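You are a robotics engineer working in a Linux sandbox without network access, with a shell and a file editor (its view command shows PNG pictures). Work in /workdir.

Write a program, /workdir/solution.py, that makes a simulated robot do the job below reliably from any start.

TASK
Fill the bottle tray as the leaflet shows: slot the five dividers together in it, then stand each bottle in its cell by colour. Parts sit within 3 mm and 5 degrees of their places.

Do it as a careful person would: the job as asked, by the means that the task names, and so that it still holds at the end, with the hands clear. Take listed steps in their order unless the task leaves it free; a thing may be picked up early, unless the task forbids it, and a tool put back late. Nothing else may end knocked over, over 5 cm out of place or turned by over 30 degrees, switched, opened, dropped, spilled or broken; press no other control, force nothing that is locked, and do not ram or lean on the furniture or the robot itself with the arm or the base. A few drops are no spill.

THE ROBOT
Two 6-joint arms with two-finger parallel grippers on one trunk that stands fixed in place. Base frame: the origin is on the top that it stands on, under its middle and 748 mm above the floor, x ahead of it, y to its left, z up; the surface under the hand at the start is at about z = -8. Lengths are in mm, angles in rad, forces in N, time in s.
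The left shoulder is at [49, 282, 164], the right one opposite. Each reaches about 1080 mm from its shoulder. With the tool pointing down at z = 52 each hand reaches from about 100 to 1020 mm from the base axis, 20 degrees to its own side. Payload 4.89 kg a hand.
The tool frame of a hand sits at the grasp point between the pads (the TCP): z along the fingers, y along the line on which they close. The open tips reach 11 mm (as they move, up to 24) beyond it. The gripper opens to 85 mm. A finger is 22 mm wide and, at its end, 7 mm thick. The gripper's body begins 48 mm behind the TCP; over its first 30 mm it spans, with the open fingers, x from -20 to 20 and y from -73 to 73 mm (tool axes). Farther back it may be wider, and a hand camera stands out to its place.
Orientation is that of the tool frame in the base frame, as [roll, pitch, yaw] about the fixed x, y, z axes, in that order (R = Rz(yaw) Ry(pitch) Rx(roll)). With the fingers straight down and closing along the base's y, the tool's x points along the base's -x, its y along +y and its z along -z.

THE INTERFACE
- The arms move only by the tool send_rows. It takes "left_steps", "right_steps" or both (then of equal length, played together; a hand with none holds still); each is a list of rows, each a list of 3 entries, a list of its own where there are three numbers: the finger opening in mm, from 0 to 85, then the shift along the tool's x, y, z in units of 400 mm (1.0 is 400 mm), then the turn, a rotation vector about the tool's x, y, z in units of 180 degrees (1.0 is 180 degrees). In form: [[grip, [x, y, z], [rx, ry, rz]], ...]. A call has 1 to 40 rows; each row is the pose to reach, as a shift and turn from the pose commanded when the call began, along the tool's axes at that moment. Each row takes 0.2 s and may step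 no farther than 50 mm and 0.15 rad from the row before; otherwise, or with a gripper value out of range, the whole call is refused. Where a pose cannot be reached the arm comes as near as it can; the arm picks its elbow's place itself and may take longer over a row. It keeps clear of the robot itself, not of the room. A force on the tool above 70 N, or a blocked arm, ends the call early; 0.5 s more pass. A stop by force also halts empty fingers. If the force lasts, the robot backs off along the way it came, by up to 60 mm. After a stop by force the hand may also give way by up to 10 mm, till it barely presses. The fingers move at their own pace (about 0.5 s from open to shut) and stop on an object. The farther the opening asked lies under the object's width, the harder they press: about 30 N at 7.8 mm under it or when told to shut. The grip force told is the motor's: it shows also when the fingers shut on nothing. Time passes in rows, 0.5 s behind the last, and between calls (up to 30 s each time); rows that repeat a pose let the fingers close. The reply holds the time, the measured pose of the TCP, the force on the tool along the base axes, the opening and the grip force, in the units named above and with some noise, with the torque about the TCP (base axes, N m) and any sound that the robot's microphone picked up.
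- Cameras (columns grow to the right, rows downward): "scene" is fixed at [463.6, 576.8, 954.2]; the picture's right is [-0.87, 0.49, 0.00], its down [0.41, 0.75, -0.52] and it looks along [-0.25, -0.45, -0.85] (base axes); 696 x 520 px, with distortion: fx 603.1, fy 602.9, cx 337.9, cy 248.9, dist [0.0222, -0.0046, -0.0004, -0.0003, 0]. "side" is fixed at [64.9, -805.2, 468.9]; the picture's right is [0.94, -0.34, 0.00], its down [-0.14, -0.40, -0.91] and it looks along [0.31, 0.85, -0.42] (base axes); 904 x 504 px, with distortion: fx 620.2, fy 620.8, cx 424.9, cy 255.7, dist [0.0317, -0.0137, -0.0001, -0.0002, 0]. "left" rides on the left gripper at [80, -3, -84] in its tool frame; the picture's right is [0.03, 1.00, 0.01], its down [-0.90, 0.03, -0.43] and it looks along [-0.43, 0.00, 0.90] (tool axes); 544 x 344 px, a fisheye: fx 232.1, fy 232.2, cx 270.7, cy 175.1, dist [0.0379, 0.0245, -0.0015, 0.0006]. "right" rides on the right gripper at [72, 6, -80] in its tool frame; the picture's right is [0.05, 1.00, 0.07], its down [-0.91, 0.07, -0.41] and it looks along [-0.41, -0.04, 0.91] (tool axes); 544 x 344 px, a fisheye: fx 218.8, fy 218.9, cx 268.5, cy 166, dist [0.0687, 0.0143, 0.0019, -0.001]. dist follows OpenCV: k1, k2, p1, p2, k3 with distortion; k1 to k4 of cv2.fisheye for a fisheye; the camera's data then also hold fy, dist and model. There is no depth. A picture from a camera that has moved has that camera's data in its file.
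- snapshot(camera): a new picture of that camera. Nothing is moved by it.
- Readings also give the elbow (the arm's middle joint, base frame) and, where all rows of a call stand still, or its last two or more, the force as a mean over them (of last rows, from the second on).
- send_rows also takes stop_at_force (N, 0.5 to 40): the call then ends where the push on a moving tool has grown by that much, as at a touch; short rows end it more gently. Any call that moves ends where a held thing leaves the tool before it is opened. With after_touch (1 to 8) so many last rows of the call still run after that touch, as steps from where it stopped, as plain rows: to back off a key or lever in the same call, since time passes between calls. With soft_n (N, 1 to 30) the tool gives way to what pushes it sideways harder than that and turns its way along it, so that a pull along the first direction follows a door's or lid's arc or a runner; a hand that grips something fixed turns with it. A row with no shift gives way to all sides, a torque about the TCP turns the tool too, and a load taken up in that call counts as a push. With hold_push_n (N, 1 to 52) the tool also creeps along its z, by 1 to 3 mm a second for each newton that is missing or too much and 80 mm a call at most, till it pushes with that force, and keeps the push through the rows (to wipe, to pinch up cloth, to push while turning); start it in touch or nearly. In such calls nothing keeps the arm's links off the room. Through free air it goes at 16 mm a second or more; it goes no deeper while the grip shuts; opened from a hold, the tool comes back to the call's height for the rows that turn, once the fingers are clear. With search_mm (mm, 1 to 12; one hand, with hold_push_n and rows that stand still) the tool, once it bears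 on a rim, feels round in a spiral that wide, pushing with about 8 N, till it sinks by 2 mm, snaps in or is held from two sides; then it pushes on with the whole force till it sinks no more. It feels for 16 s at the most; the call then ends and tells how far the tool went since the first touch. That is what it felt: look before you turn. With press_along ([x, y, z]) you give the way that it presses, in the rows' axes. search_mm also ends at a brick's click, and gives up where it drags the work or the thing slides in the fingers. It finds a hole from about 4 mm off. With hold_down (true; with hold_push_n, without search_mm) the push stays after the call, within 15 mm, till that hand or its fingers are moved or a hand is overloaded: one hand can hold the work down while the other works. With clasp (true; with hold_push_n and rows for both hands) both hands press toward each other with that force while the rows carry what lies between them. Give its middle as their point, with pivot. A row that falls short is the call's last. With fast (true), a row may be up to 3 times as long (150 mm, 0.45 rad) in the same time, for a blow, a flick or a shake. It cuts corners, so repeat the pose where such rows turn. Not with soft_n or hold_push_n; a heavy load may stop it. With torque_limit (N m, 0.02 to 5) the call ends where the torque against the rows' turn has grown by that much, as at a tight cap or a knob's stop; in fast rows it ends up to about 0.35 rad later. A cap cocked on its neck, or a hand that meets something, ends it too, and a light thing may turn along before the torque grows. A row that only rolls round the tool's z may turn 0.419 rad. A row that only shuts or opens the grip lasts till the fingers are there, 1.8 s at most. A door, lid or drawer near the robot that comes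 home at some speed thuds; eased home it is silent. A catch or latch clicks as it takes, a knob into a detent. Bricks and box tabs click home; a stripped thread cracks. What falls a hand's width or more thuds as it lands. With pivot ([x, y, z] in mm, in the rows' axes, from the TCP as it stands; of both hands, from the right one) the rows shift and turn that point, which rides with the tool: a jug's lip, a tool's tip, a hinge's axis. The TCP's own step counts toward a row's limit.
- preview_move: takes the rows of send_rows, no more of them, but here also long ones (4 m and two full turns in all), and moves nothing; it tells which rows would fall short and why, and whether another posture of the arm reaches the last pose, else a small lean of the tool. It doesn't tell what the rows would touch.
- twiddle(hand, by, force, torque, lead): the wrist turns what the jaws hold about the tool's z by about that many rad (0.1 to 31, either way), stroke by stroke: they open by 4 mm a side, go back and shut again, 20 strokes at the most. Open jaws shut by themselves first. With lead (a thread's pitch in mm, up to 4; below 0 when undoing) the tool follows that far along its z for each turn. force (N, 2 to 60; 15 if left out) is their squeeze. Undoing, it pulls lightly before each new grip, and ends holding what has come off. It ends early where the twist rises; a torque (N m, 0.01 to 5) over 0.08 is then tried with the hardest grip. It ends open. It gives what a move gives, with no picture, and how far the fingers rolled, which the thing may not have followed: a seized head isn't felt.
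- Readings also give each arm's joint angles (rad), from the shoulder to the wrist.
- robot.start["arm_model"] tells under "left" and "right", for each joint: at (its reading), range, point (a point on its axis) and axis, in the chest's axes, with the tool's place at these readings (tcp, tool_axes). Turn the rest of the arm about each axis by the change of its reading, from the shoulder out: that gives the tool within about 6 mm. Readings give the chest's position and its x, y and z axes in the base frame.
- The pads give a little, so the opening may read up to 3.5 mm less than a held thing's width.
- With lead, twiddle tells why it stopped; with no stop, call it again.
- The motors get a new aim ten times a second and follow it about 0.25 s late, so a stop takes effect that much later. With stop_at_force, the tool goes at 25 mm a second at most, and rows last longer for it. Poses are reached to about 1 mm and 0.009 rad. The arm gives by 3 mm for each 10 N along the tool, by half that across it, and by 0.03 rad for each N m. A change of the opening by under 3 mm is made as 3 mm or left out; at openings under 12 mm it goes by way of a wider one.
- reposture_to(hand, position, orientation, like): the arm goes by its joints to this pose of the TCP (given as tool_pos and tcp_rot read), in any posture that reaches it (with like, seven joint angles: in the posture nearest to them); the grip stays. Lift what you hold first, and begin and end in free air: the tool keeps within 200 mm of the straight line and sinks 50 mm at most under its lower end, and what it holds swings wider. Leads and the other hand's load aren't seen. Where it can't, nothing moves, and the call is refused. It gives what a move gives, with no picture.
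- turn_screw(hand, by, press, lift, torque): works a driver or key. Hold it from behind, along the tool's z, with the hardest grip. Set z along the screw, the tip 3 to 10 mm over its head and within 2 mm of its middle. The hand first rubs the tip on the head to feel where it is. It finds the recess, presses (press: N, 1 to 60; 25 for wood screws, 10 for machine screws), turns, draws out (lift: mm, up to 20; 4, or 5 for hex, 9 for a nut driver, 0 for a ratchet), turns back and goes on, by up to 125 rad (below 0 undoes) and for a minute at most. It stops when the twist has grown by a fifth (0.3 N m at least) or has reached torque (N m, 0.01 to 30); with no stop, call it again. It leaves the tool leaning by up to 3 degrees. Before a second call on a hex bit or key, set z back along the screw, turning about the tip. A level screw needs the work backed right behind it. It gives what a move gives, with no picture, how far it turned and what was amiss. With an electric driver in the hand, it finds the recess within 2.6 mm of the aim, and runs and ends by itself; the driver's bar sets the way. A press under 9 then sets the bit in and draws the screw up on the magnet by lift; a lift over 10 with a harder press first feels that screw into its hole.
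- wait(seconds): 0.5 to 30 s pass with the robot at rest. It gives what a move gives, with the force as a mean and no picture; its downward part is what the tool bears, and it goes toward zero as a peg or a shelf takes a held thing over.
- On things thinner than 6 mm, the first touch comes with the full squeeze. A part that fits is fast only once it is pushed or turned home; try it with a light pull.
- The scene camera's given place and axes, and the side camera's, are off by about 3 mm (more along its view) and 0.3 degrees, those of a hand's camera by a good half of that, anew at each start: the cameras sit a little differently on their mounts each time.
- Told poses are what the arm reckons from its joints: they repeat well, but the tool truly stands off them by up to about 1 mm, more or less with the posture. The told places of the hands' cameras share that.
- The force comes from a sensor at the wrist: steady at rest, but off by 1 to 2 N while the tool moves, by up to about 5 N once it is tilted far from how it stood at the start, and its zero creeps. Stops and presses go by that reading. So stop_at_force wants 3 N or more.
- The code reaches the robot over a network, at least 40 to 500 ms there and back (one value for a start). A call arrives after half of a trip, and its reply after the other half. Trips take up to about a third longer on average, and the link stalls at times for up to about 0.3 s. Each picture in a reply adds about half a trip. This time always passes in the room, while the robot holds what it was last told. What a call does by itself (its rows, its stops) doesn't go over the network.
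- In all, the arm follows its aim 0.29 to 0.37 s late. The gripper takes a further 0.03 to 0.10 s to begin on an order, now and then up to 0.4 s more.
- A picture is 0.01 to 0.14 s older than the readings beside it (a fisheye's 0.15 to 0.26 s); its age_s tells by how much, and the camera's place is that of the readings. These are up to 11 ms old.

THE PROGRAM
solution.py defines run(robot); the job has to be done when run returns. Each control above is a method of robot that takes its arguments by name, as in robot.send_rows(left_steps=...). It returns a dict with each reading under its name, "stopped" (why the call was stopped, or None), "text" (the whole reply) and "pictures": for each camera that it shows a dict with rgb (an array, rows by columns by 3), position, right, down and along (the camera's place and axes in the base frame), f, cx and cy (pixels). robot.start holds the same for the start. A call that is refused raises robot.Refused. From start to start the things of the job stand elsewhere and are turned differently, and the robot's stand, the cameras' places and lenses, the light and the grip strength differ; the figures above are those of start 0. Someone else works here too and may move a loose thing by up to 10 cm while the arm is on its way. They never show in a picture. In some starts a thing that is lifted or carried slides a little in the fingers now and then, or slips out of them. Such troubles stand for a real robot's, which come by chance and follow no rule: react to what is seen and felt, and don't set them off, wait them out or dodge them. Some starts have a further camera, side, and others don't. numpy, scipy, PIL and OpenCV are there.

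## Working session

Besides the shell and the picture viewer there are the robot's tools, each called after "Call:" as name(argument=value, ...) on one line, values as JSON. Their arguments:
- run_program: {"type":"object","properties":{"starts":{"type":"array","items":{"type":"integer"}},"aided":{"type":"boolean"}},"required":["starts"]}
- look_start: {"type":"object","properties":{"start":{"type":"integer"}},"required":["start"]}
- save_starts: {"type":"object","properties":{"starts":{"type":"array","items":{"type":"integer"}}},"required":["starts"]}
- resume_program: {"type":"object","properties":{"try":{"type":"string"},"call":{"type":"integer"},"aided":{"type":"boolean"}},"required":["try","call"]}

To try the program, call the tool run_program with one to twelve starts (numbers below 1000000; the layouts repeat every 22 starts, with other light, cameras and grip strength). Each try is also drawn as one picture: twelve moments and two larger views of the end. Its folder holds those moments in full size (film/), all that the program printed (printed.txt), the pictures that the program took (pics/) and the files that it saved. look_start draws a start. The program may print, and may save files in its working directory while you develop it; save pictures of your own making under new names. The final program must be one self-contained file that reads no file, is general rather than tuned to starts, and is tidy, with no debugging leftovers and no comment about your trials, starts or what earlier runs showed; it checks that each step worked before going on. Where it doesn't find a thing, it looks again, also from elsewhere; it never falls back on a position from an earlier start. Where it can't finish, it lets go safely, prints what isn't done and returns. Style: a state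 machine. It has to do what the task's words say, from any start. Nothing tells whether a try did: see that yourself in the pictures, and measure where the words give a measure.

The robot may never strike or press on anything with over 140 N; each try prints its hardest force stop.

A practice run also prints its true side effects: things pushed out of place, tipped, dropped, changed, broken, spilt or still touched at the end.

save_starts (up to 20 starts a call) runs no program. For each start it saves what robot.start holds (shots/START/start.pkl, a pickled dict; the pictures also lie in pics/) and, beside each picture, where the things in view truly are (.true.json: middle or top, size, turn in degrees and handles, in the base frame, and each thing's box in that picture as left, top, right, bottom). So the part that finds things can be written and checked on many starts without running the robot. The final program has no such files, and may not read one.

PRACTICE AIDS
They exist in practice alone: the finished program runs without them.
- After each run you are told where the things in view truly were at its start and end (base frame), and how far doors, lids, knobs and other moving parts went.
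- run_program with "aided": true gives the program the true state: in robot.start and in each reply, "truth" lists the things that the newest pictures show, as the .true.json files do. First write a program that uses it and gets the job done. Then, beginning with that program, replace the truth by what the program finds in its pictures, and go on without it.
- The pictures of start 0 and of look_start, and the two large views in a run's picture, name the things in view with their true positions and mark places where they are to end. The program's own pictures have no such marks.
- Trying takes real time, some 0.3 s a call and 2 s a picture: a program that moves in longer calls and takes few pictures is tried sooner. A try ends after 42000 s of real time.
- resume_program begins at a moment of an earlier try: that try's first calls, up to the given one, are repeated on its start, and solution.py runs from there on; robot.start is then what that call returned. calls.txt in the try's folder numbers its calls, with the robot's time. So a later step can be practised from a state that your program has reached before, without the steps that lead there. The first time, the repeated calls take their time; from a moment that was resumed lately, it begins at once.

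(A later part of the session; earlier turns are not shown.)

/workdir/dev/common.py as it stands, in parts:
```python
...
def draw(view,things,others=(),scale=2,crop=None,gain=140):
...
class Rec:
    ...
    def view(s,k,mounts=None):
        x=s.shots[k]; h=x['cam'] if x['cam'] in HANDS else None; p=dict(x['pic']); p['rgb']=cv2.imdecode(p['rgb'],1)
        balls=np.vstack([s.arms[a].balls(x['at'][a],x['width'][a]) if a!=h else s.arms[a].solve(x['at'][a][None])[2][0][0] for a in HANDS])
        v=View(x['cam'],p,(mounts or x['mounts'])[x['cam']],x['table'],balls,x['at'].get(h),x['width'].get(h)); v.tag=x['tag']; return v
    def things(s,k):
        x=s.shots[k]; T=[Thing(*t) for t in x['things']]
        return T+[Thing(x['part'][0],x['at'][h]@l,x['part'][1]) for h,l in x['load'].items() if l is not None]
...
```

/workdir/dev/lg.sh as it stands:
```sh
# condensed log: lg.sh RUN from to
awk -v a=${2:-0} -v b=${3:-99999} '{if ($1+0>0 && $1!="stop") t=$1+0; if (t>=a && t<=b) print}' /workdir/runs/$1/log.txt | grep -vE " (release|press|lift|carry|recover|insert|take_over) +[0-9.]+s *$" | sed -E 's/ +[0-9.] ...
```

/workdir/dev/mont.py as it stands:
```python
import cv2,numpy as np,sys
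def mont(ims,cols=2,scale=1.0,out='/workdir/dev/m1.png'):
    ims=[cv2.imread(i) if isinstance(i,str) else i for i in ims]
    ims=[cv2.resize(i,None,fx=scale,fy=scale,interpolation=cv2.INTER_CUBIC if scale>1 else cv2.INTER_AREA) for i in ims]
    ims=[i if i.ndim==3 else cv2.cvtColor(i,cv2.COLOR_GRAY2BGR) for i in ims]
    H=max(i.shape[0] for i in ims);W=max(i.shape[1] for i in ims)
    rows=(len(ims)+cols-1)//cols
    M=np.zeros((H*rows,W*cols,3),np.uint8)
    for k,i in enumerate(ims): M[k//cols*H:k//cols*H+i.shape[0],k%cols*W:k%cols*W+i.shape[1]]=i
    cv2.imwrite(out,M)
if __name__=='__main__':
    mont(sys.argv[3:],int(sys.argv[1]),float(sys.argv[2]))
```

Call:
run_program(starts=[31,75,97,12,14,15,17,20,22,23], aided=true)

```text
start 31: the program ran to its end; ended at 368 s after 276 calls; force stops 0; side effects: none; picture: runs/019_start31/film.png
truly, at the start (base frame, mm): bottle tray middle [298.0, 1070.0, 20.0], turned 45.0 degrees; long divider middle [320.0, 1359.0, 32.0], turned 1.0 degrees; short divider middle [318.0, 1431.0, 40.0], turned -179.0 degrees; short divider middle [319.0, 1395.0, 40.0], turned 2.0 degrees; short divider middle [320.0, 1323.0, 40.0], turned -179.0 degrees; short divider middle [321.0, 1287.0, 40.0], turned -179.0 degrees; floor polish bottle middle [185.0, 850.0, 49.0], turned -162.0 degrees; floor polish bottle middle [123.0, 945.0, 49.0], turned -175.0 degrees; lemon oil bottle middle [304.0, 930.0, 49.0], turned 5.0 degrees; lemon oil bottle middle [271.0, 762.0, 49.0], turned 6.0 degrees; pine wash bottle middle [380.0, 839.0, 49.0], turned -82.0 degrees; pine wash bottle middle [68.0, 846.0, 49.0], turned -4.0 degrees; rinse aid bottle middle [160.0, 676.0, 49.0], turned 162.0 degrees; rinse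 aid bottle middle [217.0, 923.0, 49.0], turned 45.0 degrees; silver dip bottle middle [433.0, 888.0, 49.0], turned 12.0 degrees; silver dip bottle middle [252.0, 684.0, 49.0], turned -178.0 degrees
truly, at the end (base frame, mm): bottle tray middle [300.0, 1076.0, 20.0], turned 45.0 degrees; long divider middle [299.0, 1076.0, 28.0], turned -135.0 degrees; short divider middle [248.0, 1025.0, 36.0], turned 135.0 degrees; short divider middle [282.0, 1059.0, 36.0], turned -45.0 degrees; short divider middle [316.0, 1093.0, 36.0], turned 135.0 degrees; short divider middle [350.0, 1127.0, 36.0], turned 135.0 degrees; floor polish bottle middle [185.0, 850.0, 49.0], turned -162.0 degrees; floor polish bottle middle [123.0, 945.0, 49.0], turned -175.0 degrees; lemon oil bottle middle [304.0, 930.0, 49.0], turned 5.0 degrees; lemon oil bottle middle [271.0, 762.0, 49.0], turned 6.0 degrees; pine wash bottle middle [380.0, 839.0, 49.0], turned -82.0 degrees; pine wash bottle middle [68.0, 846.0, 49.0], turned -4.0 degrees; rinse aid bottle middle [160.0, 676.0, 49.0], turned 162.0 degrees; rinse aid bottle middle [217.0, 923.0, 49.0], turned 45.0 degrees; silver dip bottle middle [433.0, 888.0, 49.0], turned 12.0 degrees; silver dip bottle middle [252.0, 684.0, 49.0], turned -178.0 degrees
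approach: the short divider is not where it was
approach: the short divider is not where it was
approach: the short divider is not where it was
Not in place: red bottle, yellow bottle, green bottle, blue bottle, white bottle, red bottle, yellow bottle, green bottle, blue bottle, white bottle

start 75: the program ran to its end; ended at 368 s after 227 calls; force stops 0; side effects: none; picture: runs/019_start75/film.png
truly, at the start (base frame, mm): bottle tray middle [298.0, 1070.0, 21.0], turned 45.0 degrees; long divider middle [320.0, 1359.0, 33.0], turned 1.0 degrees; short divider middle [318.0, 1431.0, 41.0], turned -179.0 degrees; short divider middle [319.0, 1395.0, 41.0], turned 2.0 degrees; short divider middle [320.0, 1323.0, 41.0], turned -179.0 degrees; short divider middle [321.0, 1287.0, 41.0], turned -179.0 degrees; floor polish bottle middle [185.0, 850.0, 50.0], turned -162.0 degrees; floor polish bottle middle [123.0, 945.0, 50.0], turned -175.0 degrees; lemon oil bottle middle [304.0, 930.0, 50.0], turned 5.0 degrees; lemon oil bottle middle [271.0, 762.0, 50.0], turned 6.0 degrees; pine wash bottle middle [380.0, 839.0, 50.0], turned -82.0 degrees; pine wash bottle middle [68.0, 846.0, 50.0], turned -4.0 degrees; rinse aid bottle middle [160.0, 676.0, 50.0], turned 162.0 degrees; rinse aid bottle middle [217.0, 923.0, 50.0], turned 45.0 degrees; silver dip bottle middle [433.0, 888.0, 50.0], turned 12.0 degrees; silver dip bottle middle [252.0, 684.0, 50.0], turned -178.0 degrees
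truly, at the end (base frame, mm): bottle tray middle [296.0, 1073.0, 21.0], turned 45.0 degrees; long divider middle [296.0, 1073.0, 29.0], turned 45.0 degrees; short divider middle [245.0, 1022.0, 37.0], turned 135.0 degrees; short divider middle [279.0, 1056.0, 37.0], turned -45.0 degrees; short divider middle [313.0, 1090.0, 37.0], turned 135.0 degrees; short divider middle [347.0, 1123.0, 37.0], turned 135.0 degrees; floor polish bottle middle [185.0, 850.0, 50.0], turned -162.0 degrees; floor polish bottle middle [123.0, 945.0, 50.0], turned -175.0 degrees; lemon oil bottle middle [304.0, 930.0, 50.0], turned 5.0 degrees; lemon oil bottle middle [271.0, 762.0, 50.0], turned 6.0 degrees; pine wash bottle middle [380.0, 839.0, 50.0], turned -82.0 degrees; pine wash bottle middle [68.0, 846.0, 50.0], turned -4.0 degrees; rinse aid bottle middle [160.0, 676.0, 50.0], turned 162.0 degrees; rinse aid bottle middle [217.0, 923.0, 50.0], turned 45.0 degrees; silver dip bottle middle [433.0, 888.0, 50.0], turned 12.0 degrees; silver dip bottle middle [252.0, 684.0, 50.0], turned -178.0 degrees
approach: the short divider is not where it was
Not in place: red bottle, yellow bottle, green bottle, blue bottle, white bottle, red bottle, yellow bottle, green bottle, blue bottle, white bottle

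start 97: the program ran to its end; ended at 294 s after 224 calls; force stops 0; side effects: none; picture: runs/019_start97/film.png
truly, at the start (base frame, mm): bottle tray middle [298.0, 1070.0, 17.0], turned 45.0 degrees; long divider middle [320.0, 1359.0, 29.0], turned 1.0 degrees; short divider middle [318.0, 1431.0, 37.0], turned -179.0 degrees; short divider middle [319.0, 1395.0, 37.0], turned 2.0 degrees; short divider middle [320.0, 1323.0, 37.0], turned -179.0 degrees; short divider middle [321.0, 1287.0, 37.0], turned -179.0 degrees; floor polish bottle middle [185.0, 850.0, 46.0], turned -162.0 degrees; floor polish bottle middle [123.0, 945.0, 46.0], turned -175.0 degrees; lemon oil bottle middle [304.0, 930.0, 46.0], turned 5.0 degrees; lemon oil bottle middle [271.0, 762.0, 46.0], turned 6.0 degrees; pine wash bottle middle [380.0, 839.0, 46.0], turned -82.0 degrees; pine wash bottle middle [68.0, 846.0, 46.0], turned -4.0 degrees; rinse aid bottle middle [160.0, 676.0, 46.0], turned 162.0 degrees; rinse aid bottle middle [217.0, 923.0, 46.0], turned 45.0 degrees; silver dip bottle middle [433.0, 888.0, 46.0], turned 12.0 degrees; silver dip bottle middle [252.0, 684.0, 46.0], turned -178.0 degrees
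truly, at the end (base frame, mm): bottle tray middle [298.0, 1072.0, 17.0], turned 45.0 degrees; long divider middle [298.0, 1072.0, 25.0], turned -135.0 degrees; short divider middle [246.0, 1021.0, 33.0], turned 134.0 degrees; short divider middle [281.0, 1055.0, 33.0], turned -45.0 degrees; short divider middle [315.0, 1088.0, 33.0], turned 135.0 degrees; short divider middle [349.0, 1122.0, 33.0], turned 135.0 degrees; floor polish bottle middle [185.0, 850.0, 46.0], turned -162.0 degrees; floor polish bottle middle [123.0, 945.0, 46.0], turned -175.0 degrees; lemon oil bottle middle [304.0, 930.0, 46.0], turned 5.0 degrees; lemon oil bottle middle [271.0, 762.0, 46.0], turned 6.0 degrees; pine wash bottle middle [380.0, 839.0, 46.0], turned -82.0 degrees; pine wash bottle middle [68.0, 846.0, 46.0], turned -4.0 degrees; rinse aid bottle middle [160.0, 676.0, 46.0], turned 162.0 degrees; rinse aid bottle middle [217.0, 923.0, 46.0], turned 45.0 degrees; silver dip bottle middle [433.0, 888.0, 46.0], turned 12.0 degrees; silver dip bottle middle [252.0, 684.0, 46.0], turned -178.0 degrees
Not in place: red bottle, yellow bottle, green bottle, blue bottle, white bottle, red bottle, yellow bottle, green bottle, blue bottle, white bottle

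start 12: the program ran to its end; ended at 253 s after 163 calls; force stops 0; side effects: none; picture: runs/019_start12/film.png
truly, at the start (base frame, mm): bottle tray middle [256.0, 85.0, 19.0], turned -93.0 degrees; long divider middle [301.0, 351.0, 31.0], turned -15.0 degrees; short divider middle [319.0, 421.0, 39.0], turned 166.0 degrees; short divider middle [310.0, 386.0, 39.0], turned 165.0 degrees; short divider middle [292.0, 316.0, 39.0], turned 165.0 degrees; short divider middle [283.0, 281.0, 39.0], turned 165.0 degrees; floor polish bottle middle [462.0, -236.0, 48.0], turned -38.0 degrees; floor polish bottle middle [404.0, -198.0, 48.0], turned 13.0 degrees; lemon oil bottle middle [490.0, -101.0, 48.0], turned -148.0 degrees; pine wash bottle middle [404.0, -132.0, 48.0], turned -94.0 degrees; pine wash bottle middle [446.0, -28.0, 48.0], turned 116.0 degrees; rinse aid bottle middle [276.0, -288.0, 48.0], turned -102.0 degrees; rinse aid bottle middle [253.0, -108.0, 48.0], turned -110.0 degrees; silver dip bottle middle [122.0, -51.0, 48.0], turned 67.0 degrees; silver dip bottle middle [325.0, -209.0, 48.0], turned 7.0 degrees; leaflet middle [639.0, 122.0, 128.0], turned -94.0 degrees
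truly, at the end (base frame, mm): bottle tray middle [255.0, 85.0, 19.0], turned -93.0 degrees; long divider middle [255.0, 85.0, 27.0], turned 87.0 degrees; short divider middle [319.0, 421.0, 39.0], turned 166.0 degrees; short divider middle [310.0, 386.0, 39.0], turned 166.0 degrees; short divider middle [292.0, 316.0, 39.0], turned 166.0 degrees; short divider middle [283.0, 282.0, 39.0], turned 166.0 degrees; floor polish bottle middle [462.0, -236.0, 48.0], turned -38.0 degrees; floor polish bottle middle [404.0, -198.0, 48.0], turned 13.0 degrees; lemon oil bottle middle [490.0, -101.0, 48.0], turned -148.0 degrees; lemon oil bottle middle [127.0, -136.0, 48.0], turned -174.0 degrees; pine wash bottle middle [404.0, -132.0, 48.0], turned -94.0 degrees; pine wash bottle middle [446.0, -28.0, 48.0], turned 116.0 degrees; rinse aid bottle middle [276.0, -288.0, 48.0], turned -102.0 degrees; rinse aid bottle middle [253.0, -108.0, 48.0], turned -110.0 degrees; silver dip bottle middle [122.0, -51.0, 48.0], turned 67.0 degrees; silver dip bottle middle [325.0, -209.0, 48.0], turned 7.0 degrees
lift: INJECTED: the held thing left the tool
carry: INJECTED: the held thing left the tool
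Not in place: short divider, short divider, short divider, short divider, red bottle, yellow bottle, green bottle, blue bottle, white bottle, red bottle, yellow bottle, green bottle, blue bottle, white bottle

start 14: the program ran to its end; ended at 1649 s after 978 calls; force stops 0; side effects: none; picture: runs/019_start14/film.png
truly, at the start (base frame, mm): bottle tray middle [219.0, 51.0, 21.0], turned 169.0 degrees; long divider middle [371.0, 375.0, 33.0], turned -7.0 degrees; short divider middle [380.0, 446.0, 41.0], turned 173.0 degrees; short divider middle [375.0, 410.0, 41.0], turned 173.0 degrees; short divider middle [366.0, 339.0, 41.0], turned 173.0 degrees; short divider middle [362.0, 303.0, 41.0], turned 173.0 degrees; floor polish bottle middle [558.0, -171.0, 50.0], turned -122.0 degrees; floor polish bottle middle [449.0, -207.0, 50.0], turned -169.0 degrees; lemon oil bottle middle [428.0, -83.0, 50.0], turned -9.0 degrees; lemon oil bottle middle [272.0, -204.0, 50.0], turned 21.0 degrees; pine wash bottle middle [417.0, -344.0, 50.0], turned -70.0 degrees; pine wash bottle middle [326.0, -142.0, 50.0], turned 176.0 degrees; rinse aid bottle middle [180.0, -135.0, 50.0], turned 56.0 degrees; rinse aid bottle middle [354.0, -352.0, 50.0], turned 9.0 degrees; silver dip bottle middle [385.0, -127.0, 50.0], turned -1.0 degrees; silver dip bottle middle [272.0, -380.0, 50.0], turned -77.0 degrees
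truly, at the end (base frame, mm): bottle tray middle [219.0, 51.0, 21.0], turned 169.0 degrees; long divider middle [282.0, 204.0, 0.0], turned -11.0 degrees; short divider middle [380.0, 446.0, 41.0], turned 173.0 degrees; short divider middle [375.0, 410.0, 41.0], turned 173.0 degrees; short divider middle [366.0, 339.0, 41.0], turned 173.0 degrees; short divider middle [362.0, 303.0, 41.0], turned 173.0 degrees; floor polish bottle middle [558.0, -171.0, 50.0], turned -122.0 degrees; floor polish bottle middle [449.0, -207.0, 50.0], turned -169.0 degrees; lemon oil bottle middle [428.0, -83.0, 50.0], turned -9.0 degrees; lemon oil bottle middle [272.0, -204.0, 50.0], turned 21.0 degrees; pine wash bottle middle [417.0, -344.0, 50.0], turned -70.0 degrees; pine wash bottle middle [326.0, -142.0, 50.0], turned 176.0 degrees; rinse aid bottle middle [180.0, -135.0, 50.0], turned 56.0 degrees; rinse aid bottle middle [354.0, -352.0, 50.0], turned 9.0 degrees; silver dip bottle middle [385.0, -127.0, 50.0], turned -1.0 degrees; silver dip bottle middle [272.0, -380.0, 50.0], turned -77.0 degrees
carry: INJECTED: the held thing left the tool
drag: no grip could take the long divider as it lay
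grasp: the fingers met something on their way to the part
drag: no grip could take the long divider as it lay
drag: no grip could take the long divider as it lay
grasp: the fingers met something on their way to the part
grasp: the fingers met something on their way to the part
grasp: the fingers met something on their way to the part
grasp: the fingers met something on their way to the part
grasp: the fingers met something on their way to the part
grasp: the fingers met something on their way to the part
grasp: the fingers met something on their way to the part
grasp: the fingers met something on their way to the part
grasp: the fingers met something on their way to the part
grasp: the fingers met something on their way to the part
grasp: the fingers met something on their way to the part
drag: no grip could take the long divider as it lay
grasp: the fingers met something on their way to the part
grasp: the fingers met something on their way to the part
grasp: the fingers met something on their way to the part
grasp: the fingers met something on their way to the part
grasp: the fingers met something on their way to the part
grasp: the fingers met something on their way to the part
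grasp: the fingers met something on their way to the part
Not in place: long divider, short divider, short divider, short divider, short divider, red bottle, yellow bottle, green bottle, blue bottle, white bottle, red bottle, yellow bottle, green bottle, blue bottle, white bottle

start 15: the program ran to its end; ended at 202 s after 123 calls; force stops 0; side effects: none; picture: runs/019_start15/film.png
truly, at the start (base frame, mm): bottle tray middle [294.0, 60.0, 22.0], turned -105.0 degrees; long divider middle [348.0, 299.0, 34.0], turned 2.0 degrees; short divider middle [345.0, 371.0, 42.0], turned -178.0 degrees; short divider middle [347.0, 335.0, 42.0], turned -178.0 degrees; short divider middle [350.0, 263.0, 42.0], turned -178.0 degrees; short divider middle [351.0, 227.0, 42.0], turned -178.0 degrees; floor polish bottle middle [258.0, -134.0, 51.0], turned 21.0 degrees; floor polish bottle middle [124.0, -211.0, 51.0], turned -144.0 degrees; lemon oil bottle middle [452.0, -168.0, 51.0], turned 176.0 degrees; lemon oil bottle middle [466.0, -275.0, 51.0], turned 132.0 degrees; pine wash bottle middle [112.0, -29.0, 51.0], turned 90.0 degrees; pine wash bottle middle [270.0, -263.0, 51.0], turned -23.0 degrees; rinse aid bottle middle [387.0, -247.0, 51.0], turned 18.0 degrees; rinse aid bottle middle [198.0, -223.0, 51.0], turned 8.0 degrees; silver dip bottle middle [266.0, -333.0, 51.0], turned 44.0 degrees; silver dip bottle middle [392.0, -27.0, 51.0], turned 11.0 degrees
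truly, at the end (base frame, mm): bottle tray middle [294.0, 60.0, 22.0], turned -105.0 degrees; long divider middle [295.0, 60.0, 30.0], turned 75.0 degrees; short divider middle [345.0, 371.0, 42.0], turned -178.0 degrees; short divider middle [347.0, 335.0, 42.0], turned -178.0 degrees; short divider middle [350.0, 263.0, 42.0], turned -178.0 degrees; short divider middle [352.0, 229.0, 42.0], turned -178.0 degrees; floor polish bottle middle [258.0, -134.0, 51.0], turned 21.0 degrees; floor polish bottle middle [124.0, -211.0, 51.0], turned -144.0 degrees; lemon oil bottle middle [452.0, -168.0, 51.0], turned 176.0 degrees; lemon oil bottle middle [466.0, -275.0, 51.0], turned 132.0 degrees; pine wash bottle middle [112.0, -29.0, 51.0], turned 90.0 degrees; pine wash bottle middle [270.0, -263.0, 51.0], turned -23.0 degrees; rinse aid bottle middle [387.0, -247.0, 51.0], turned 18.0 degrees; rinse aid bottle middle [198.0, -223.0, 51.0], turned 8.0 degrees; silver dip bottle middle [266.0, -333.0, 51.0], turned 44.0 degrees; silver dip bottle middle [392.0, -27.0, 51.0], turned 11.0 degrees
carry: INJECTED: the held thing left the tool
Not in place: short divider, short divider, short divider, short divider, red bottle, yellow bottle, green bottle, blue bottle, white bottle, red bottle, yellow bottle, green bottle, blue bottle, white bottle

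start 17: the program ran to its end; ended at 207 s after 137 calls; force stops 0; side effects: none; picture: runs/019_start17/film.png
truly, at the start (base frame, mm): bottle tray middle [322.0, 47.0, 22.0], turned -69.0 degrees; long divider middle [414.0, 309.0, 34.0], turned -36.0 degrees; short divider middle [454.0, 370.0, 42.0], turned 144.0 degrees; short divider middle [432.0, 341.0, 42.0], turned 144.0 degrees; short divider middle [390.0, 282.0, 42.0], turned 144.0 degrees; short divider middle [369.0, 253.0, 42.0], turned 144.0 degrees; floor polish bottle middle [497.0, -307.0, 51.0], turned -5.0 degrees; floor polish bottle middle [386.0, -178.0, 51.0], turned 88.0 degrees; lemon oil bottle middle [574.0, -200.0, 51.0], turned -154.0 degrees; lemon oil bottle middle [171.0, -290.0, 51.0], turned -66.0 degrees; pine wash bottle middle [464.0, -120.0, 51.0], turned -173.0 degrees; pine wash bottle middle [238.0, -123.0, 51.0], turned 165.0 degrees; rinse aid bottle middle [129.0, -77.0, 51.0], turned 93.0 degrees; rinse aid bottle middle [262.0, -389.0, 51.0], turned -127.0 degrees; silver dip bottle middle [437.0, -258.0, 51.0], turned 37.0 degrees; silver dip bottle middle [261.0, -241.0, 51.0], turned -21.0 degrees
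truly, at the end (base frame, mm): bottle tray middle [323.0, 47.0, 22.0], turned -69.0 degrees; long divider middle [323.0, 48.0, 30.0], turned -70.0 degrees; short divider middle [453.0, 370.0, 42.0], turned 144.0 degrees; short divider middle [432.0, 341.0, 42.0], turned 144.0 degrees; short divider middle [391.0, 284.0, 42.0], turned 144.0 degrees; short divider middle [369.0, 253.0, 42.0], turned 144.0 degrees; floor polish bottle middle [497.0, -307.0, 51.0], turned -5.0 degrees; floor polish bottle middle [386.0, -178.0, 51.0], turned 88.0 degrees; lemon oil bottle middle [574.0, -200.0, 51.0], turned -154.0 degrees; lemon oil bottle middle [171.0, -290.0, 51.0], turned -66.0 degrees; pine wash bottle middle [464.0, -120.0, 51.0], turned -173.0 degrees; pine wash bottle middle [238.0, -123.0, 51.0], turned 165.0 degrees; rinse aid bottle middle [129.0, -77.0, 51.0], turned 93.0 degrees; rinse aid bottle middle [262.0, -389.0, 51.0], turned -127.0 degrees; silver dip bottle middle [437.0, -258.0, 51.0], turned 37.0 degrees; silver dip bottle middle [261.0, -241.0, 51.0], turned -21.0 degrees
carry: INJECTED: the held thing left the tool
Not in place: short divider, short divider, short divider, short divider, red bottle, yellow bottle, green bottle, blue bottle, white bottle, red bottle, yellow bottle, green bottle, blue bottle, white bottle

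start 20: the program ran to its end; ended at 1068 s after 674 calls; force stops 0; side effects: none; picture: runs/019_start20/film.png
truly, at the start (base frame, mm): bottle tray middle [337.0, -18.0, 15.0], turned -89.0 degrees; long divider middle [306.0, 262.0, 27.0], turned 12.0 degrees; short divider middle [290.0, 332.0, 35.0], turned -168.0 degrees; short divider middle [298.0, 297.0, 35.0], turned -167.0 degrees; short divider middle [313.0, 227.0, 35.0], turned -168.0 degrees; short divider middle [321.0, 192.0, 35.0], turned -168.0 degrees; floor polish bottle middle [474.0, -275.0, 44.0], turned -26.0 degrees; floor polish bottle middle [398.0, -222.0, 44.0], turned -179.0 degrees; lemon oil bottle middle [314.0, -224.0, 44.0], turned -21.0 degrees; lemon oil bottle middle [476.0, -178.0, 44.0], turned 68.0 degrees; pine wash bottle middle [237.0, -393.0, 44.0], turned 116.0 degrees; pine wash bottle middle [195.0, -165.0, 44.0], turned 146.0 degrees; rinse aid bottle middle [293.0, -308.0, 44.0], turned -60.0 degrees; rinse aid bottle middle [364.0, -402.0, 44.0], turned -77.0 degrees; silver dip bottle middle [215.0, -320.0, 44.0], turned 27.0 degrees; silver dip bottle middle [222.0, -67.0, 44.0], turned 6.0 degrees
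truly, at the end (base frame, mm): bottle tray middle [336.0, -19.0, 15.0], turned -89.0 degrees; long divider middle [336.0, -19.0, 23.0], turned -89.0 degrees; short divider middle [292.0, 339.0, 35.0], turned -168.0 degrees; short divider middle [299.0, 304.0, 35.0], turned -167.0 degrees; short divider middle [315.0, 233.0, 35.0], turned -168.0 degrees; short divider middle [322.0, 201.0, 35.0], turned -168.0 degrees; floor polish bottle middle [474.0, -275.0, 44.0], turned -26.0 degrees; floor polish bottle middle [398.0, -222.0, 44.0], turned -179.0 degrees; lemon oil bottle middle [314.0, -224.0, 44.0], turned -21.0 degrees; lemon oil bottle middle [476.0, -178.0, 44.0], turned 68.0 degrees; pine wash bottle middle [237.0, -393.0, 44.0], turned 116.0 degrees; pine wash bottle middle [195.0, -165.0, 44.0], turned 146.0 degrees; rinse aid bottle middle [293.0, -308.0, 44.0], turned -60.0 degrees; rinse aid bottle middle [364.0, -402.0, 44.0], turned -77.0 degrees; silver dip bottle middle [215.0, -320.0, 44.0], turned 27.0 degrees; silver dip bottle middle [222.0, -67.0, 44.0], turned 6.0 degrees
carry: INJECTED: the held thing left the tool
grasp: the fingers met something on their way to the part
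grasp: the fingers met something on their way to the part
grasp: the fingers did not shut on the part as they should
grasp: the fingers met something on their way to the part
grasp: the fingers met something on their way to the part
grasp: the fingers met something on their way to the part
drag: no grip could take the long divider as it lay
grasp: the fingers met something on their way to the part
grasp: the fingers met something on their way to the part
grasp: the fingers met something on their way to the part
grasp: the fingers met something on their way to the part
grasp: the fingers met something on their way to the part
grasp: the fingers did not shut on the part as they should
Not in place: short divider, short divider, short divider, short divider, red bottle, yellow bottle, green bottle, blue bottle, white bottle, red bottle, yellow bottle, green bottle, blue bottle, white bottle

start 22: the program ran to its end; ended at 237 s after 128 calls; force stops 0; side effects: none; picture: runs/019_start22/film.png
truly, at the start (base frame, mm): bottle tray middle [342.0, 88.0, 23.0], turned -79.0 degrees; long divider middle [262.0, 390.0, 35.0], turned 32.0 degrees; short divider middle [228.0, 454.0, 43.0], turned -147.0 degrees; short divider middle [247.0, 423.0, 43.0], turned -147.0 degrees; short divider middle [287.0, 363.0, 43.0], turned -147.0 degrees; short divider middle [306.0, 333.0, 43.0], turned -147.0 degrees; floor polish bottle middle [186.0, -134.0, 52.0], turned -2.0 degrees; floor polish bottle middle [322.0, -357.0, 52.0], turned -33.0 degrees; lemon oil bottle middle [231.0, -98.0, 52.0], turned 43.0 degrees; lemon oil bottle middle [339.0, -94.0, 52.0], turned -134.0 degrees; pine wash bottle middle [116.0, 30.0, 52.0], turned -14.0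 degrees; pine wash bottle middle [189.0, -355.0, 52.0], turned -32.0 degrees; rinse aid bottle middle [366.0, -156.0, 52.0], turned 24.0 degrees; rinse aid bottle middle [515.0, -182.0, 52.0], turned 11.0 degrees; silver dip bottle middle [392.0, -227.0, 52.0], turned 101.0 degrees; silver dip bottle middle [476.0, -32.0, 52.0], turned 4.0 degrees
truly, at the end (base frame, mm): bottle tray middle [342.0, 88.0, 23.0], turned -79.0 degrees; long divider middle [343.0, 87.0, 31.0], turned 101.0 degrees; short divider middle [228.0, 454.0, 43.0], turned -147.0 degrees; short divider middle [247.0, 423.0, 43.0], turned -147.0 degrees; short divider middle [287.0, 363.0, 43.0], turned -147.0 degrees; short divider middle [306.0, 333.0, 43.0], turned -147.0 degrees; floor polish bottle middle [186.0, -134.0, 52.0], turned -2.0 degrees; floor polish bottle middle [322.0, -357.0, 52.0], turned -33.0 degrees; lemon oil bottle middle [231.0, -98.0, 52.0], turned 43.0 degrees; lemon oil bottle middle [339.0, -94.0, 52.0], turned -134.0 degrees; pine wash bottle middle [116.0, 30.0, 52.0], turned -14.0 degrees; pine wash bottle middle [189.0, -355.0, 52.0], turned -32.0 degrees; rinse aid bottle middle [366.0, -156.0, 52.0], turned 24.0 degrees; rinse aid bottle middle [515.0, -182.0, 52.0], turned 11.0 degrees; silver dip bottle middle [392.0, -227.0, 52.0], turned 101.0 degrees; silver dip bottle middle [476.0, -32.0, 52.0], turned 4.0 degrees
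carry: INJECTED: the held thing left the tool
Not in place: short divider, short divider, short divider, short divider, red bottle, yellow bottle, green bottle, blue bottle, white bottle, red bottle, yellow bottle, green bottle, blue bottle, white bottle

start 23: the program ran to its end; ended at 619 s after 395 calls; force stops 0; side effects: none; picture: runs/019_start23/film.png
truly, at the start (base frame, mm): bottle tray middle [231.0, 122.0, 16.0], turned -46.0 degrees; long divider middle [300.0, 412.0, 28.0], turned -26.0 degrees; short divider middle [331.0, 477.0, 36.0], turned 154.0 degrees; short divider middle [316.0, 445.0, 36.0], turned 154.0 degrees; short divider middle [285.0, 380.0, 36.0], turned 154.0 degrees; short divider middle [269.0, 347.0, 36.0], turned 154.0 degrees; floor polish bottle middle [485.0, -180.0, 45.0], turned -178.0 degrees; floor polish bottle middle [375.0, -194.0, 45.0], turned -72.0 degrees; lemon oil bottle middle [256.0, -180.0, 45.0], turned -18.0 degrees; lemon oil bottle middle [458.0, -52.0, 45.0], turned -12.0 degrees; pine wash bottle middle [314.0, -289.0, 45.0], turned 25.0 degrees; pine wash bottle middle [177.0, -281.0, 45.0], turned -8.0 degrees; rinse aid bottle middle [303.0, -33.0, 45.0], turned -40.0 degrees; rinse aid bottle middle [429.0, -129.0, 45.0], turned -28.0 degrees; silver dip bottle middle [451.0, -279.0, 45.0], turned 25.0 degrees; silver dip bottle middle [222.0, -133.0, 45.0], turned 131.0 degrees
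truly, at the end (base frame, mm): bottle tray middle [231.0, 122.0, 16.0], turned -46.0 degrees; long divider middle [230.0, 122.0, 24.0], turned 134.0 degrees; short divider middle [331.0, 477.0, 36.0], turned 155.0 degrees; short divider middle [316.0, 445.0, 36.0], turned 155.0 degrees; short divider middle [285.0, 380.0, 36.0], turned 155.0 degrees; short divider middle [269.0, 347.0, 36.0], turned 155.0 degrees; floor polish bottle middle [485.0, -180.0, 45.0], turned -178.0 degrees; floor polish bottle middle [375.0, -194.0, 45.0], turned -72.0 degrees; lemon oil bottle middle [256.0, -180.0, 45.0], turned -18.0 degrees; lemon oil bottle middle [458.0, -52.0, 45.0], turned -12.0 degrees; pine wash bottle middle [314.0, -289.0, 45.0], turned 25.0 degrees; pine wash bottle middle [177.0, -281.0, 45.0], turned -8.0 degrees; rinse aid bottle middle [303.0, -33.0, 45.0], turned -40.0 degrees; rinse aid bottle middle [429.0, -129.0, 45.0], turned -28.0 degrees; silver dip bottle middle [451.0, -279.0, 45.0], turned 25.0 degrees; silver dip bottle middle [222.0, -133.0, 45.0], turned 131.0 degrees
lift: INJECTED: the held thing left the tool
carry: INJECTED: the held thing left the tool
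drag: no grip could take the long divider as it lay
grasp: the fingers met something on their way to the part
grasp: the fingers met something on their way to the part
grasp: the fingers met something on their way to the part
grasp: the fingers met something on their way to the part
grasp: the fingers met something on their way to the part
Not in place: short divider, short divider, short divider, short divider, red bottle, yellow bottle, green bottle, blue bottle, white bottle, red bottle, yellow bottle, green bottle, blue bottle, white bottle
```

```bash
cd /workdir/dev; sh lg.sh 019_start14 80 700 | grep -vE "search|examine.*''" | cut -c1-150 | head -50; echo; sh lg.sh 019_start23 150 700 | grep -vE "search|examine.*''" | cut -c1-150 | head -40
```

```text
 83 16 grasp 
 stop left [236.4 87.9 180.1] F [0.4 0.9 0.1] w 0.0 INJECTED: the held thing left the tool [] short 36.8
 134 21 examine miss [] [('long', ([284.3, 174.3, -2.5]), 'err[ 0.3 -0.7 -2.5] tilt 95.0/90')]
 134 26 choose 
 stop left [345.9 173.9 26.4] F [0.3 0.5 1.5] w 0.0 the force [] short 16.9
 stop left [385. 173.6 26.1] F [-4. -0.3 10.1] w 0.0 [] short -0.3
 158 26 drag 
 195 31 examine miss [] [('long', ([323.7, 173.9, -2.2]), 'err[-0.3 -0.1 -2.2] tilt 94.0/90')]
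 195 36 choose long at [323.7 173.9 -2.2] by left w54 p[48. 27.] dir[ 0. -1. 0.] cost 91.0 RELAY 
 209 36 approach err[-0.6 0.6 -4.3] tilt 92.0/90 0.95/0.79/129 d[ 0.4 2.1 -0.5 1.9 0.1 0.5]
 stop left [371. 164.9 16.1] F [0.6 1.1 1.8] w 69.1 the force [] short 10.4
 213 37 grasp 
 255 42 examine miss [] [('long', ([323.5, 174. , -2.3]), 'err[-0.5 0. -2.3] tilt 94.6/90')]
 255 47 choose 
 stop left [264.2 189.4 26.3] F [ 0.4 -0.1 1.2] w 0.0 the force [] short 17.3
 stop left [227.1 199.2 26.1] F [ 3.2 -1.2 7.6] w 0.0 [] short -0.2
 280 47 drag 
 319 52 examine miss [] [('long', ([286.3, 183.8, -2.7]), 'err[ 0.3 -0.2 -2.7] tilt 94.1/90')]
 319 57 choose 
 stop left [334. 189.3 26.1] F [0.6 0. 1.1] w 0.0 the force [] short 16.8
 stop left [368.1 208.9 26.2] F [-3.5 -1.4 9. ] w 0.0 [] short 0.1
 344 57 drag 
 384 62 examine miss [] [('long', ([320.6, 204.1, -0.3]), 'err[-0.4 0.1 -0.3] tilt 84.6/90')]
 384 67 choose long at [320.6 204.1 -0.3] by right w54 p[48. 27.] dir[ 0. -1. 0.] cost 90.4 RELAY 
 400 67 approach err[-0.2 0.5 -3.1] tilt 84.4/90 0.97/0.89/134 d[-0.1 2.7 -0.7 0.2 -0.1 -0.3]
 stop right [368.9 197.9 18.6] F [-0.7 -0.8 2.2] w 69.1 the force [] short 12.3
 407 68 grasp 
 460 73 examine miss [] [('long', ([320.5, 203.5, -2. ]), 'err[-0.5 -0.5 -2. ] tilt 94.2/90')]
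 460 78 choose long at [320.5 203.5 -2. ] by left w54 p[48. 27.] dir[0. 1. 0.] cost 91.1 RELAY 
 469 78 approach err[-0.5 0.4 -3.5] tilt 94.1/90 0.98/0.90/135 d[ 0.2 1.6 -0.8 0.2 0. 0.1]
 stop left [273.5 211.4 17.4] F [0.2 0.8 1.3] w 69.1 the force [] short 11.7
 475 79 grasp 
 521 84 examine miss [] [('long', ([320.6, 203.8, -2.1]), 'err[-0.4 -0.2 -2.1] tilt 94.9/90')]
 521 89 choose long at [320.6 203.8 -2.1] by right w54 p[96. 27.] dir[ 0. -1. 0.] cost 94.2 RELAY 
 536 89 approach err[-1.6 0.8 -4.8] tilt 94.1/90 0.99/0.94/111 d[ 1.4 2.7 -0.5 0.8 0.1 -0.2]
 stop right [413.6 186. 17.8] F [-0.1 -0.5 1.3] w 69.1 the force [] short 13.1
 542 90 grasp 
 595 95 examine miss [] [('long', ([320.5, 204. , -0.3]), 'err[-0.5 0. -0.3] tilt 84.7/90')]
 595 100 choose long at [320.5 204. -0.3] by right w54 p[48. 27.] dir[0. 1. 0.] cost 90.6 RELAY 
 608 100 approach err[ 0.9 0.1 -4.7] tilt 85.3/90 0.95/0.85/142 d[-1.3 4.3 -0.8 -0.6 0. 0.1]
 stop right [275.3 214.6 18.1] F [ 0.2 -1.2 2. ] w 69.1 the force [] short 13.5
 614 101 grasp 
 664 106 examine miss [] [('long', ([320.6, 203.5, -1.8]), 'err[-0.4 -0.5 -1.8] tilt 91.9/90')]
 664 111 choose long at [320.6 203.5 -1.8] by left w54 p[-48. 27.] dir[0. 1. 0.] cost 90.8 RELAY 
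 674 111 approach err[-0.5 -0.1 -3.7] tilt 91.3/90 0.96/0.84/115 d[ 0.1 2. -0.3 0.6 0.1 0.2]
 674 112 choose 
 692 117 choose long at [320.4 203.6 -2. ] by left w54 p[-48. 27.] dir[0. 1. 0.] cost 91.1 RELAY 
 700 117 approach err[-0.3 0. -3.4] tilt 91.4/90 0.93/0.78/120 d[-0.2 1.4 -0.4 0.7 0.1 0.2]
 stop left [368.5 194.5 15.7] F [0.6 0.2 0.7] w 69.1 the force [] short 9.3

 166 27 examine miss [] [('long', ([296.9, 189.8, -5. ]), 'err[-0.1 -0.2 0. ] tilt 92.5/90')]
 166 32 choose 
 stop left [342. 159.4 20.8] F [-0.3 -0.2 0.9] w 0.0 the force [] short 15.5
 stop left [419.4 139. 20.7] F [-3.5 0.3 6.9] w 0.0 [] short -0.1
 192 32 drag 
 232 37 examine miss [] [('long', ([368.4, 170.8, -4.5]), 'err[-0.6 0.8 0.5] tilt 94.4/90')]
 232 42 choose long at [368.4 170.8 -4.5] by left w54 p[48. 27.] dir[ 0. -1. 0.] cost 91.0 RELAY 
 242 42 approach err[-0. -0.3 -1.2] tilt 93.3/90 0.95/0.80/117 d[-1.2 -1.7 -0.2 -1. 0.1 -0. ]
 stop left [337.3 205.9 11.9] F [-1.3 -0.5 1.4] w 69.2 the force [] short 8.6
 248 43 grasp 
 292 48 examine miss [] [('long', ([368.5, 170.7, -4.5]), 'err[-0.5 0.7 0.5] tilt 94.5/90')]
 292 53 choose long at [368.5 170.7 -4.5] by right w54 p[48. 27.] dir[ 0. -1. 0.] cost 91.0 RELAY 
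 305 53 approach err[ 0.8 -0. -2.4] tilt 94.1/90 0.97/0.91/135 d[-1.4 -2.9 0.7 -0.4 0.1 0.2]
 stop right [339.3 206.7 12.1] F [-0.3 -1. 1.8] w 69.2 the force [] short 9.8
 311 54 grasp 
 361 59 examine miss [] [('long', ([368.5, 170.8, -4.6]), 'err[-0.5 0.8 0.4] tilt 94.7/90')]
 361 64 choose long at [368.5 170.8 -4.6] by left w54 p[96. 27.] dir[ 0. -1. 0.] cost 94.1 RELAY 
 372 64 approach err[ 0.9 -1.4 -1.7] tilt 93.7/90 0.99/0.94/92 d[ 2.5 2.1 -0.2 1. 0. -0. ]
 stop left [306.7 241.7 12. ] F [-0.5 -0.8 1.1] w 69.2 the force [] short 9.1
 378 65 grasp 
 420 70 examine miss [] [('long', ([368.6, 170.8, -4.5]), 'err[-0.4 0.8 0.5] tilt 94.8/90')]
 420 75 choose long at [368.6 170.8 -4.5] by left w54 p[ 0. 27.] dir[0. 1. 0.] cost 93.2 RELAY 
 427 75 approach err[-1.2 0.5 -0.8] tilt 93.5/90 0.93/0.74/152 d[-0.3 1.3 -0.7 1.3 -0. 0.1]
 stop left [368.2 171.2 11.9] F [-0.2 -0.5 1.1] w 69.2 the force [] short 8.2
 433 76 grasp 
 481 81 examine miss [] [('long', ([368.6, 170.9, -4.6]), 'err[-0.4 0.9 0.4] tilt 94.5/90')]
 481 86 choose long at [368.6 170.9 -4.6] by left w54 p[48. 27.] dir[0. 1. 0.] cost 91.1 RELAY 
 488 86 approach err[-1.4 0.3 -1.1] tilt 94.2/90 0.96/0.87/124 d[-0.2 1.6 -1. 0.2 -0.1 0.3]
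 stop left [400.7 134.1 12.4] F [-0.6 -0.6 0.8] w 69.2 the force [] short 9.3
 494 87 grasp 
 542 92 examine miss [] [('long', ([368.2, 170.4, -4.9]), 'err[-0.8 0.4 0.1] tilt 90.9/90')]
 542 97 choose long at [368.2 170.4 -4.9] by right w54 p[ 0. 27.] dir[0. 1. 0.] cost 61.7 RELAY 
 556 97 approach err[-0.9 0.5 -1.1] tilt 90.0/90 0.96/0.83/139 d[ 0.1 -1.3 0. -0.9 0.1 0.2]
 stop right [368.9 171.4 9.7] F [0.3 0.2 2.2] w 69.2 the force [] short 6.4
 567 98 grasp 
 580 98 hand_over long at [340.4 0. 243.2] by left w4 p[48. 46.] dir[ 0. -0. -1.] cost 7.0 err[-0.6 0. 0.2] tilt 44.5/45 0.88/0.93/171 d[ 0.1 -0.9 0.4
 588 100 grasp 
 603 100 show 
 604 100 align err[ 0.3 -0.2 -0.3] tilt 0.5/0 0.79/0.77/291 d[ 0. -0.1 0.5 -0.6 -0.2 -0.1] n6 W 
 stop left [197.6 156.2 57.4] F [-0.2 0.3 0.9] w 4.0 the force [] short 6.6
```

```bash
cd /workdir/dev; sed -n 1,40p parts/10_arm.py
```

```text
# ---------------------------------------------------------------------------- the arms

UPPER_ARM, FOREARM, WRIST_LINK, TOOL_LENGTH = 425.0, 392.0, 100.0, 242.0
SHOULDER_OFFSET, WRIST_OFFSET = 138.0, 134.0
FINGER_REACH = 24.0
MAST = np.vstack([chain((0, 0, 20), (0, 0, 50), 46, 2), chain((20, 0, 92), (-90, 0, 92), 38, 4),
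                  chain((0, 0, 120), (-170, 0, 820), 24, 22)])


def tip_reach(opening):
    """How far the fingertips stand out beyond the TCP."""
    return np.interp(opening, (0, 25, 45, 55, 70, 85), (FINGER_REACH, 23.7, 22.0, 20.3, 16.6, 11.0))


def tool_balls(opening):
    """The gripper with its camera, in the tool frame."""
    balls = [chain((0, 0, -95), (0, 0, -215), 41, 4), [(-42, 0, -102, 28), (88, 0, -98, 27), (58, 0, -112, 14)]]
    tip = tip_reach(opening)
    for side in (-1, 1):
        pad = side * (opening / 2 + 7)
        balls += [chain((x, pad, tip - 8), (x, pad, tip - 34), 8, 3) for x in (-4, 4)]
        balls.append(chain((0, side * (opening / 2 + 15), tip - 51), (0, side * 52, -72), 17, 4))
        balls.append([(0, side * 25, -68, 23), (0, side * 52, -88, 21)])
    return np.vstack(balls)


class Arm:
    """Kinematics of one arm, elbow up; the left arm is the right one's mirror image."""

    def __init__(self, hand, start):
        model = start["arm_model"][hand]
        self.hand = hand
        self.base = np.array(model["point"][0]) + np.array(start["chest position"])
        self.side = 1.0 if hand == "right" else -1.0
        self.limits = np.delete(np.array(model["range"]), 2, axis=0)

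    def wrist_frame(self, points, pointing):
        """Wrist centres, the arm's forward and sideways axes, and the wrist link's direction."""
```

```bash
cd /workdir/dev; python - <<'E'
from common import *
R=Rec('019_start23'); T=R.things(42); L=[t for t in T if t.kind=='long'][0]; print(L.at, R.shots[42]['table'])
ims=[]
for k in range(37,43):
    v=R.view(k); im=draw(v,[L],T,4,crop=(640,420)); ims.append(im)
mont(ims,3,1)
E
```

```text
[[ -0.67   0.06   0.74 348.41]
 [  0.74   0.05   0.67 152.84]
 [  0.     1.    -0.08  -2.45]
 [  0.     0.     0.     1.  ]] -7.433289101161231
```

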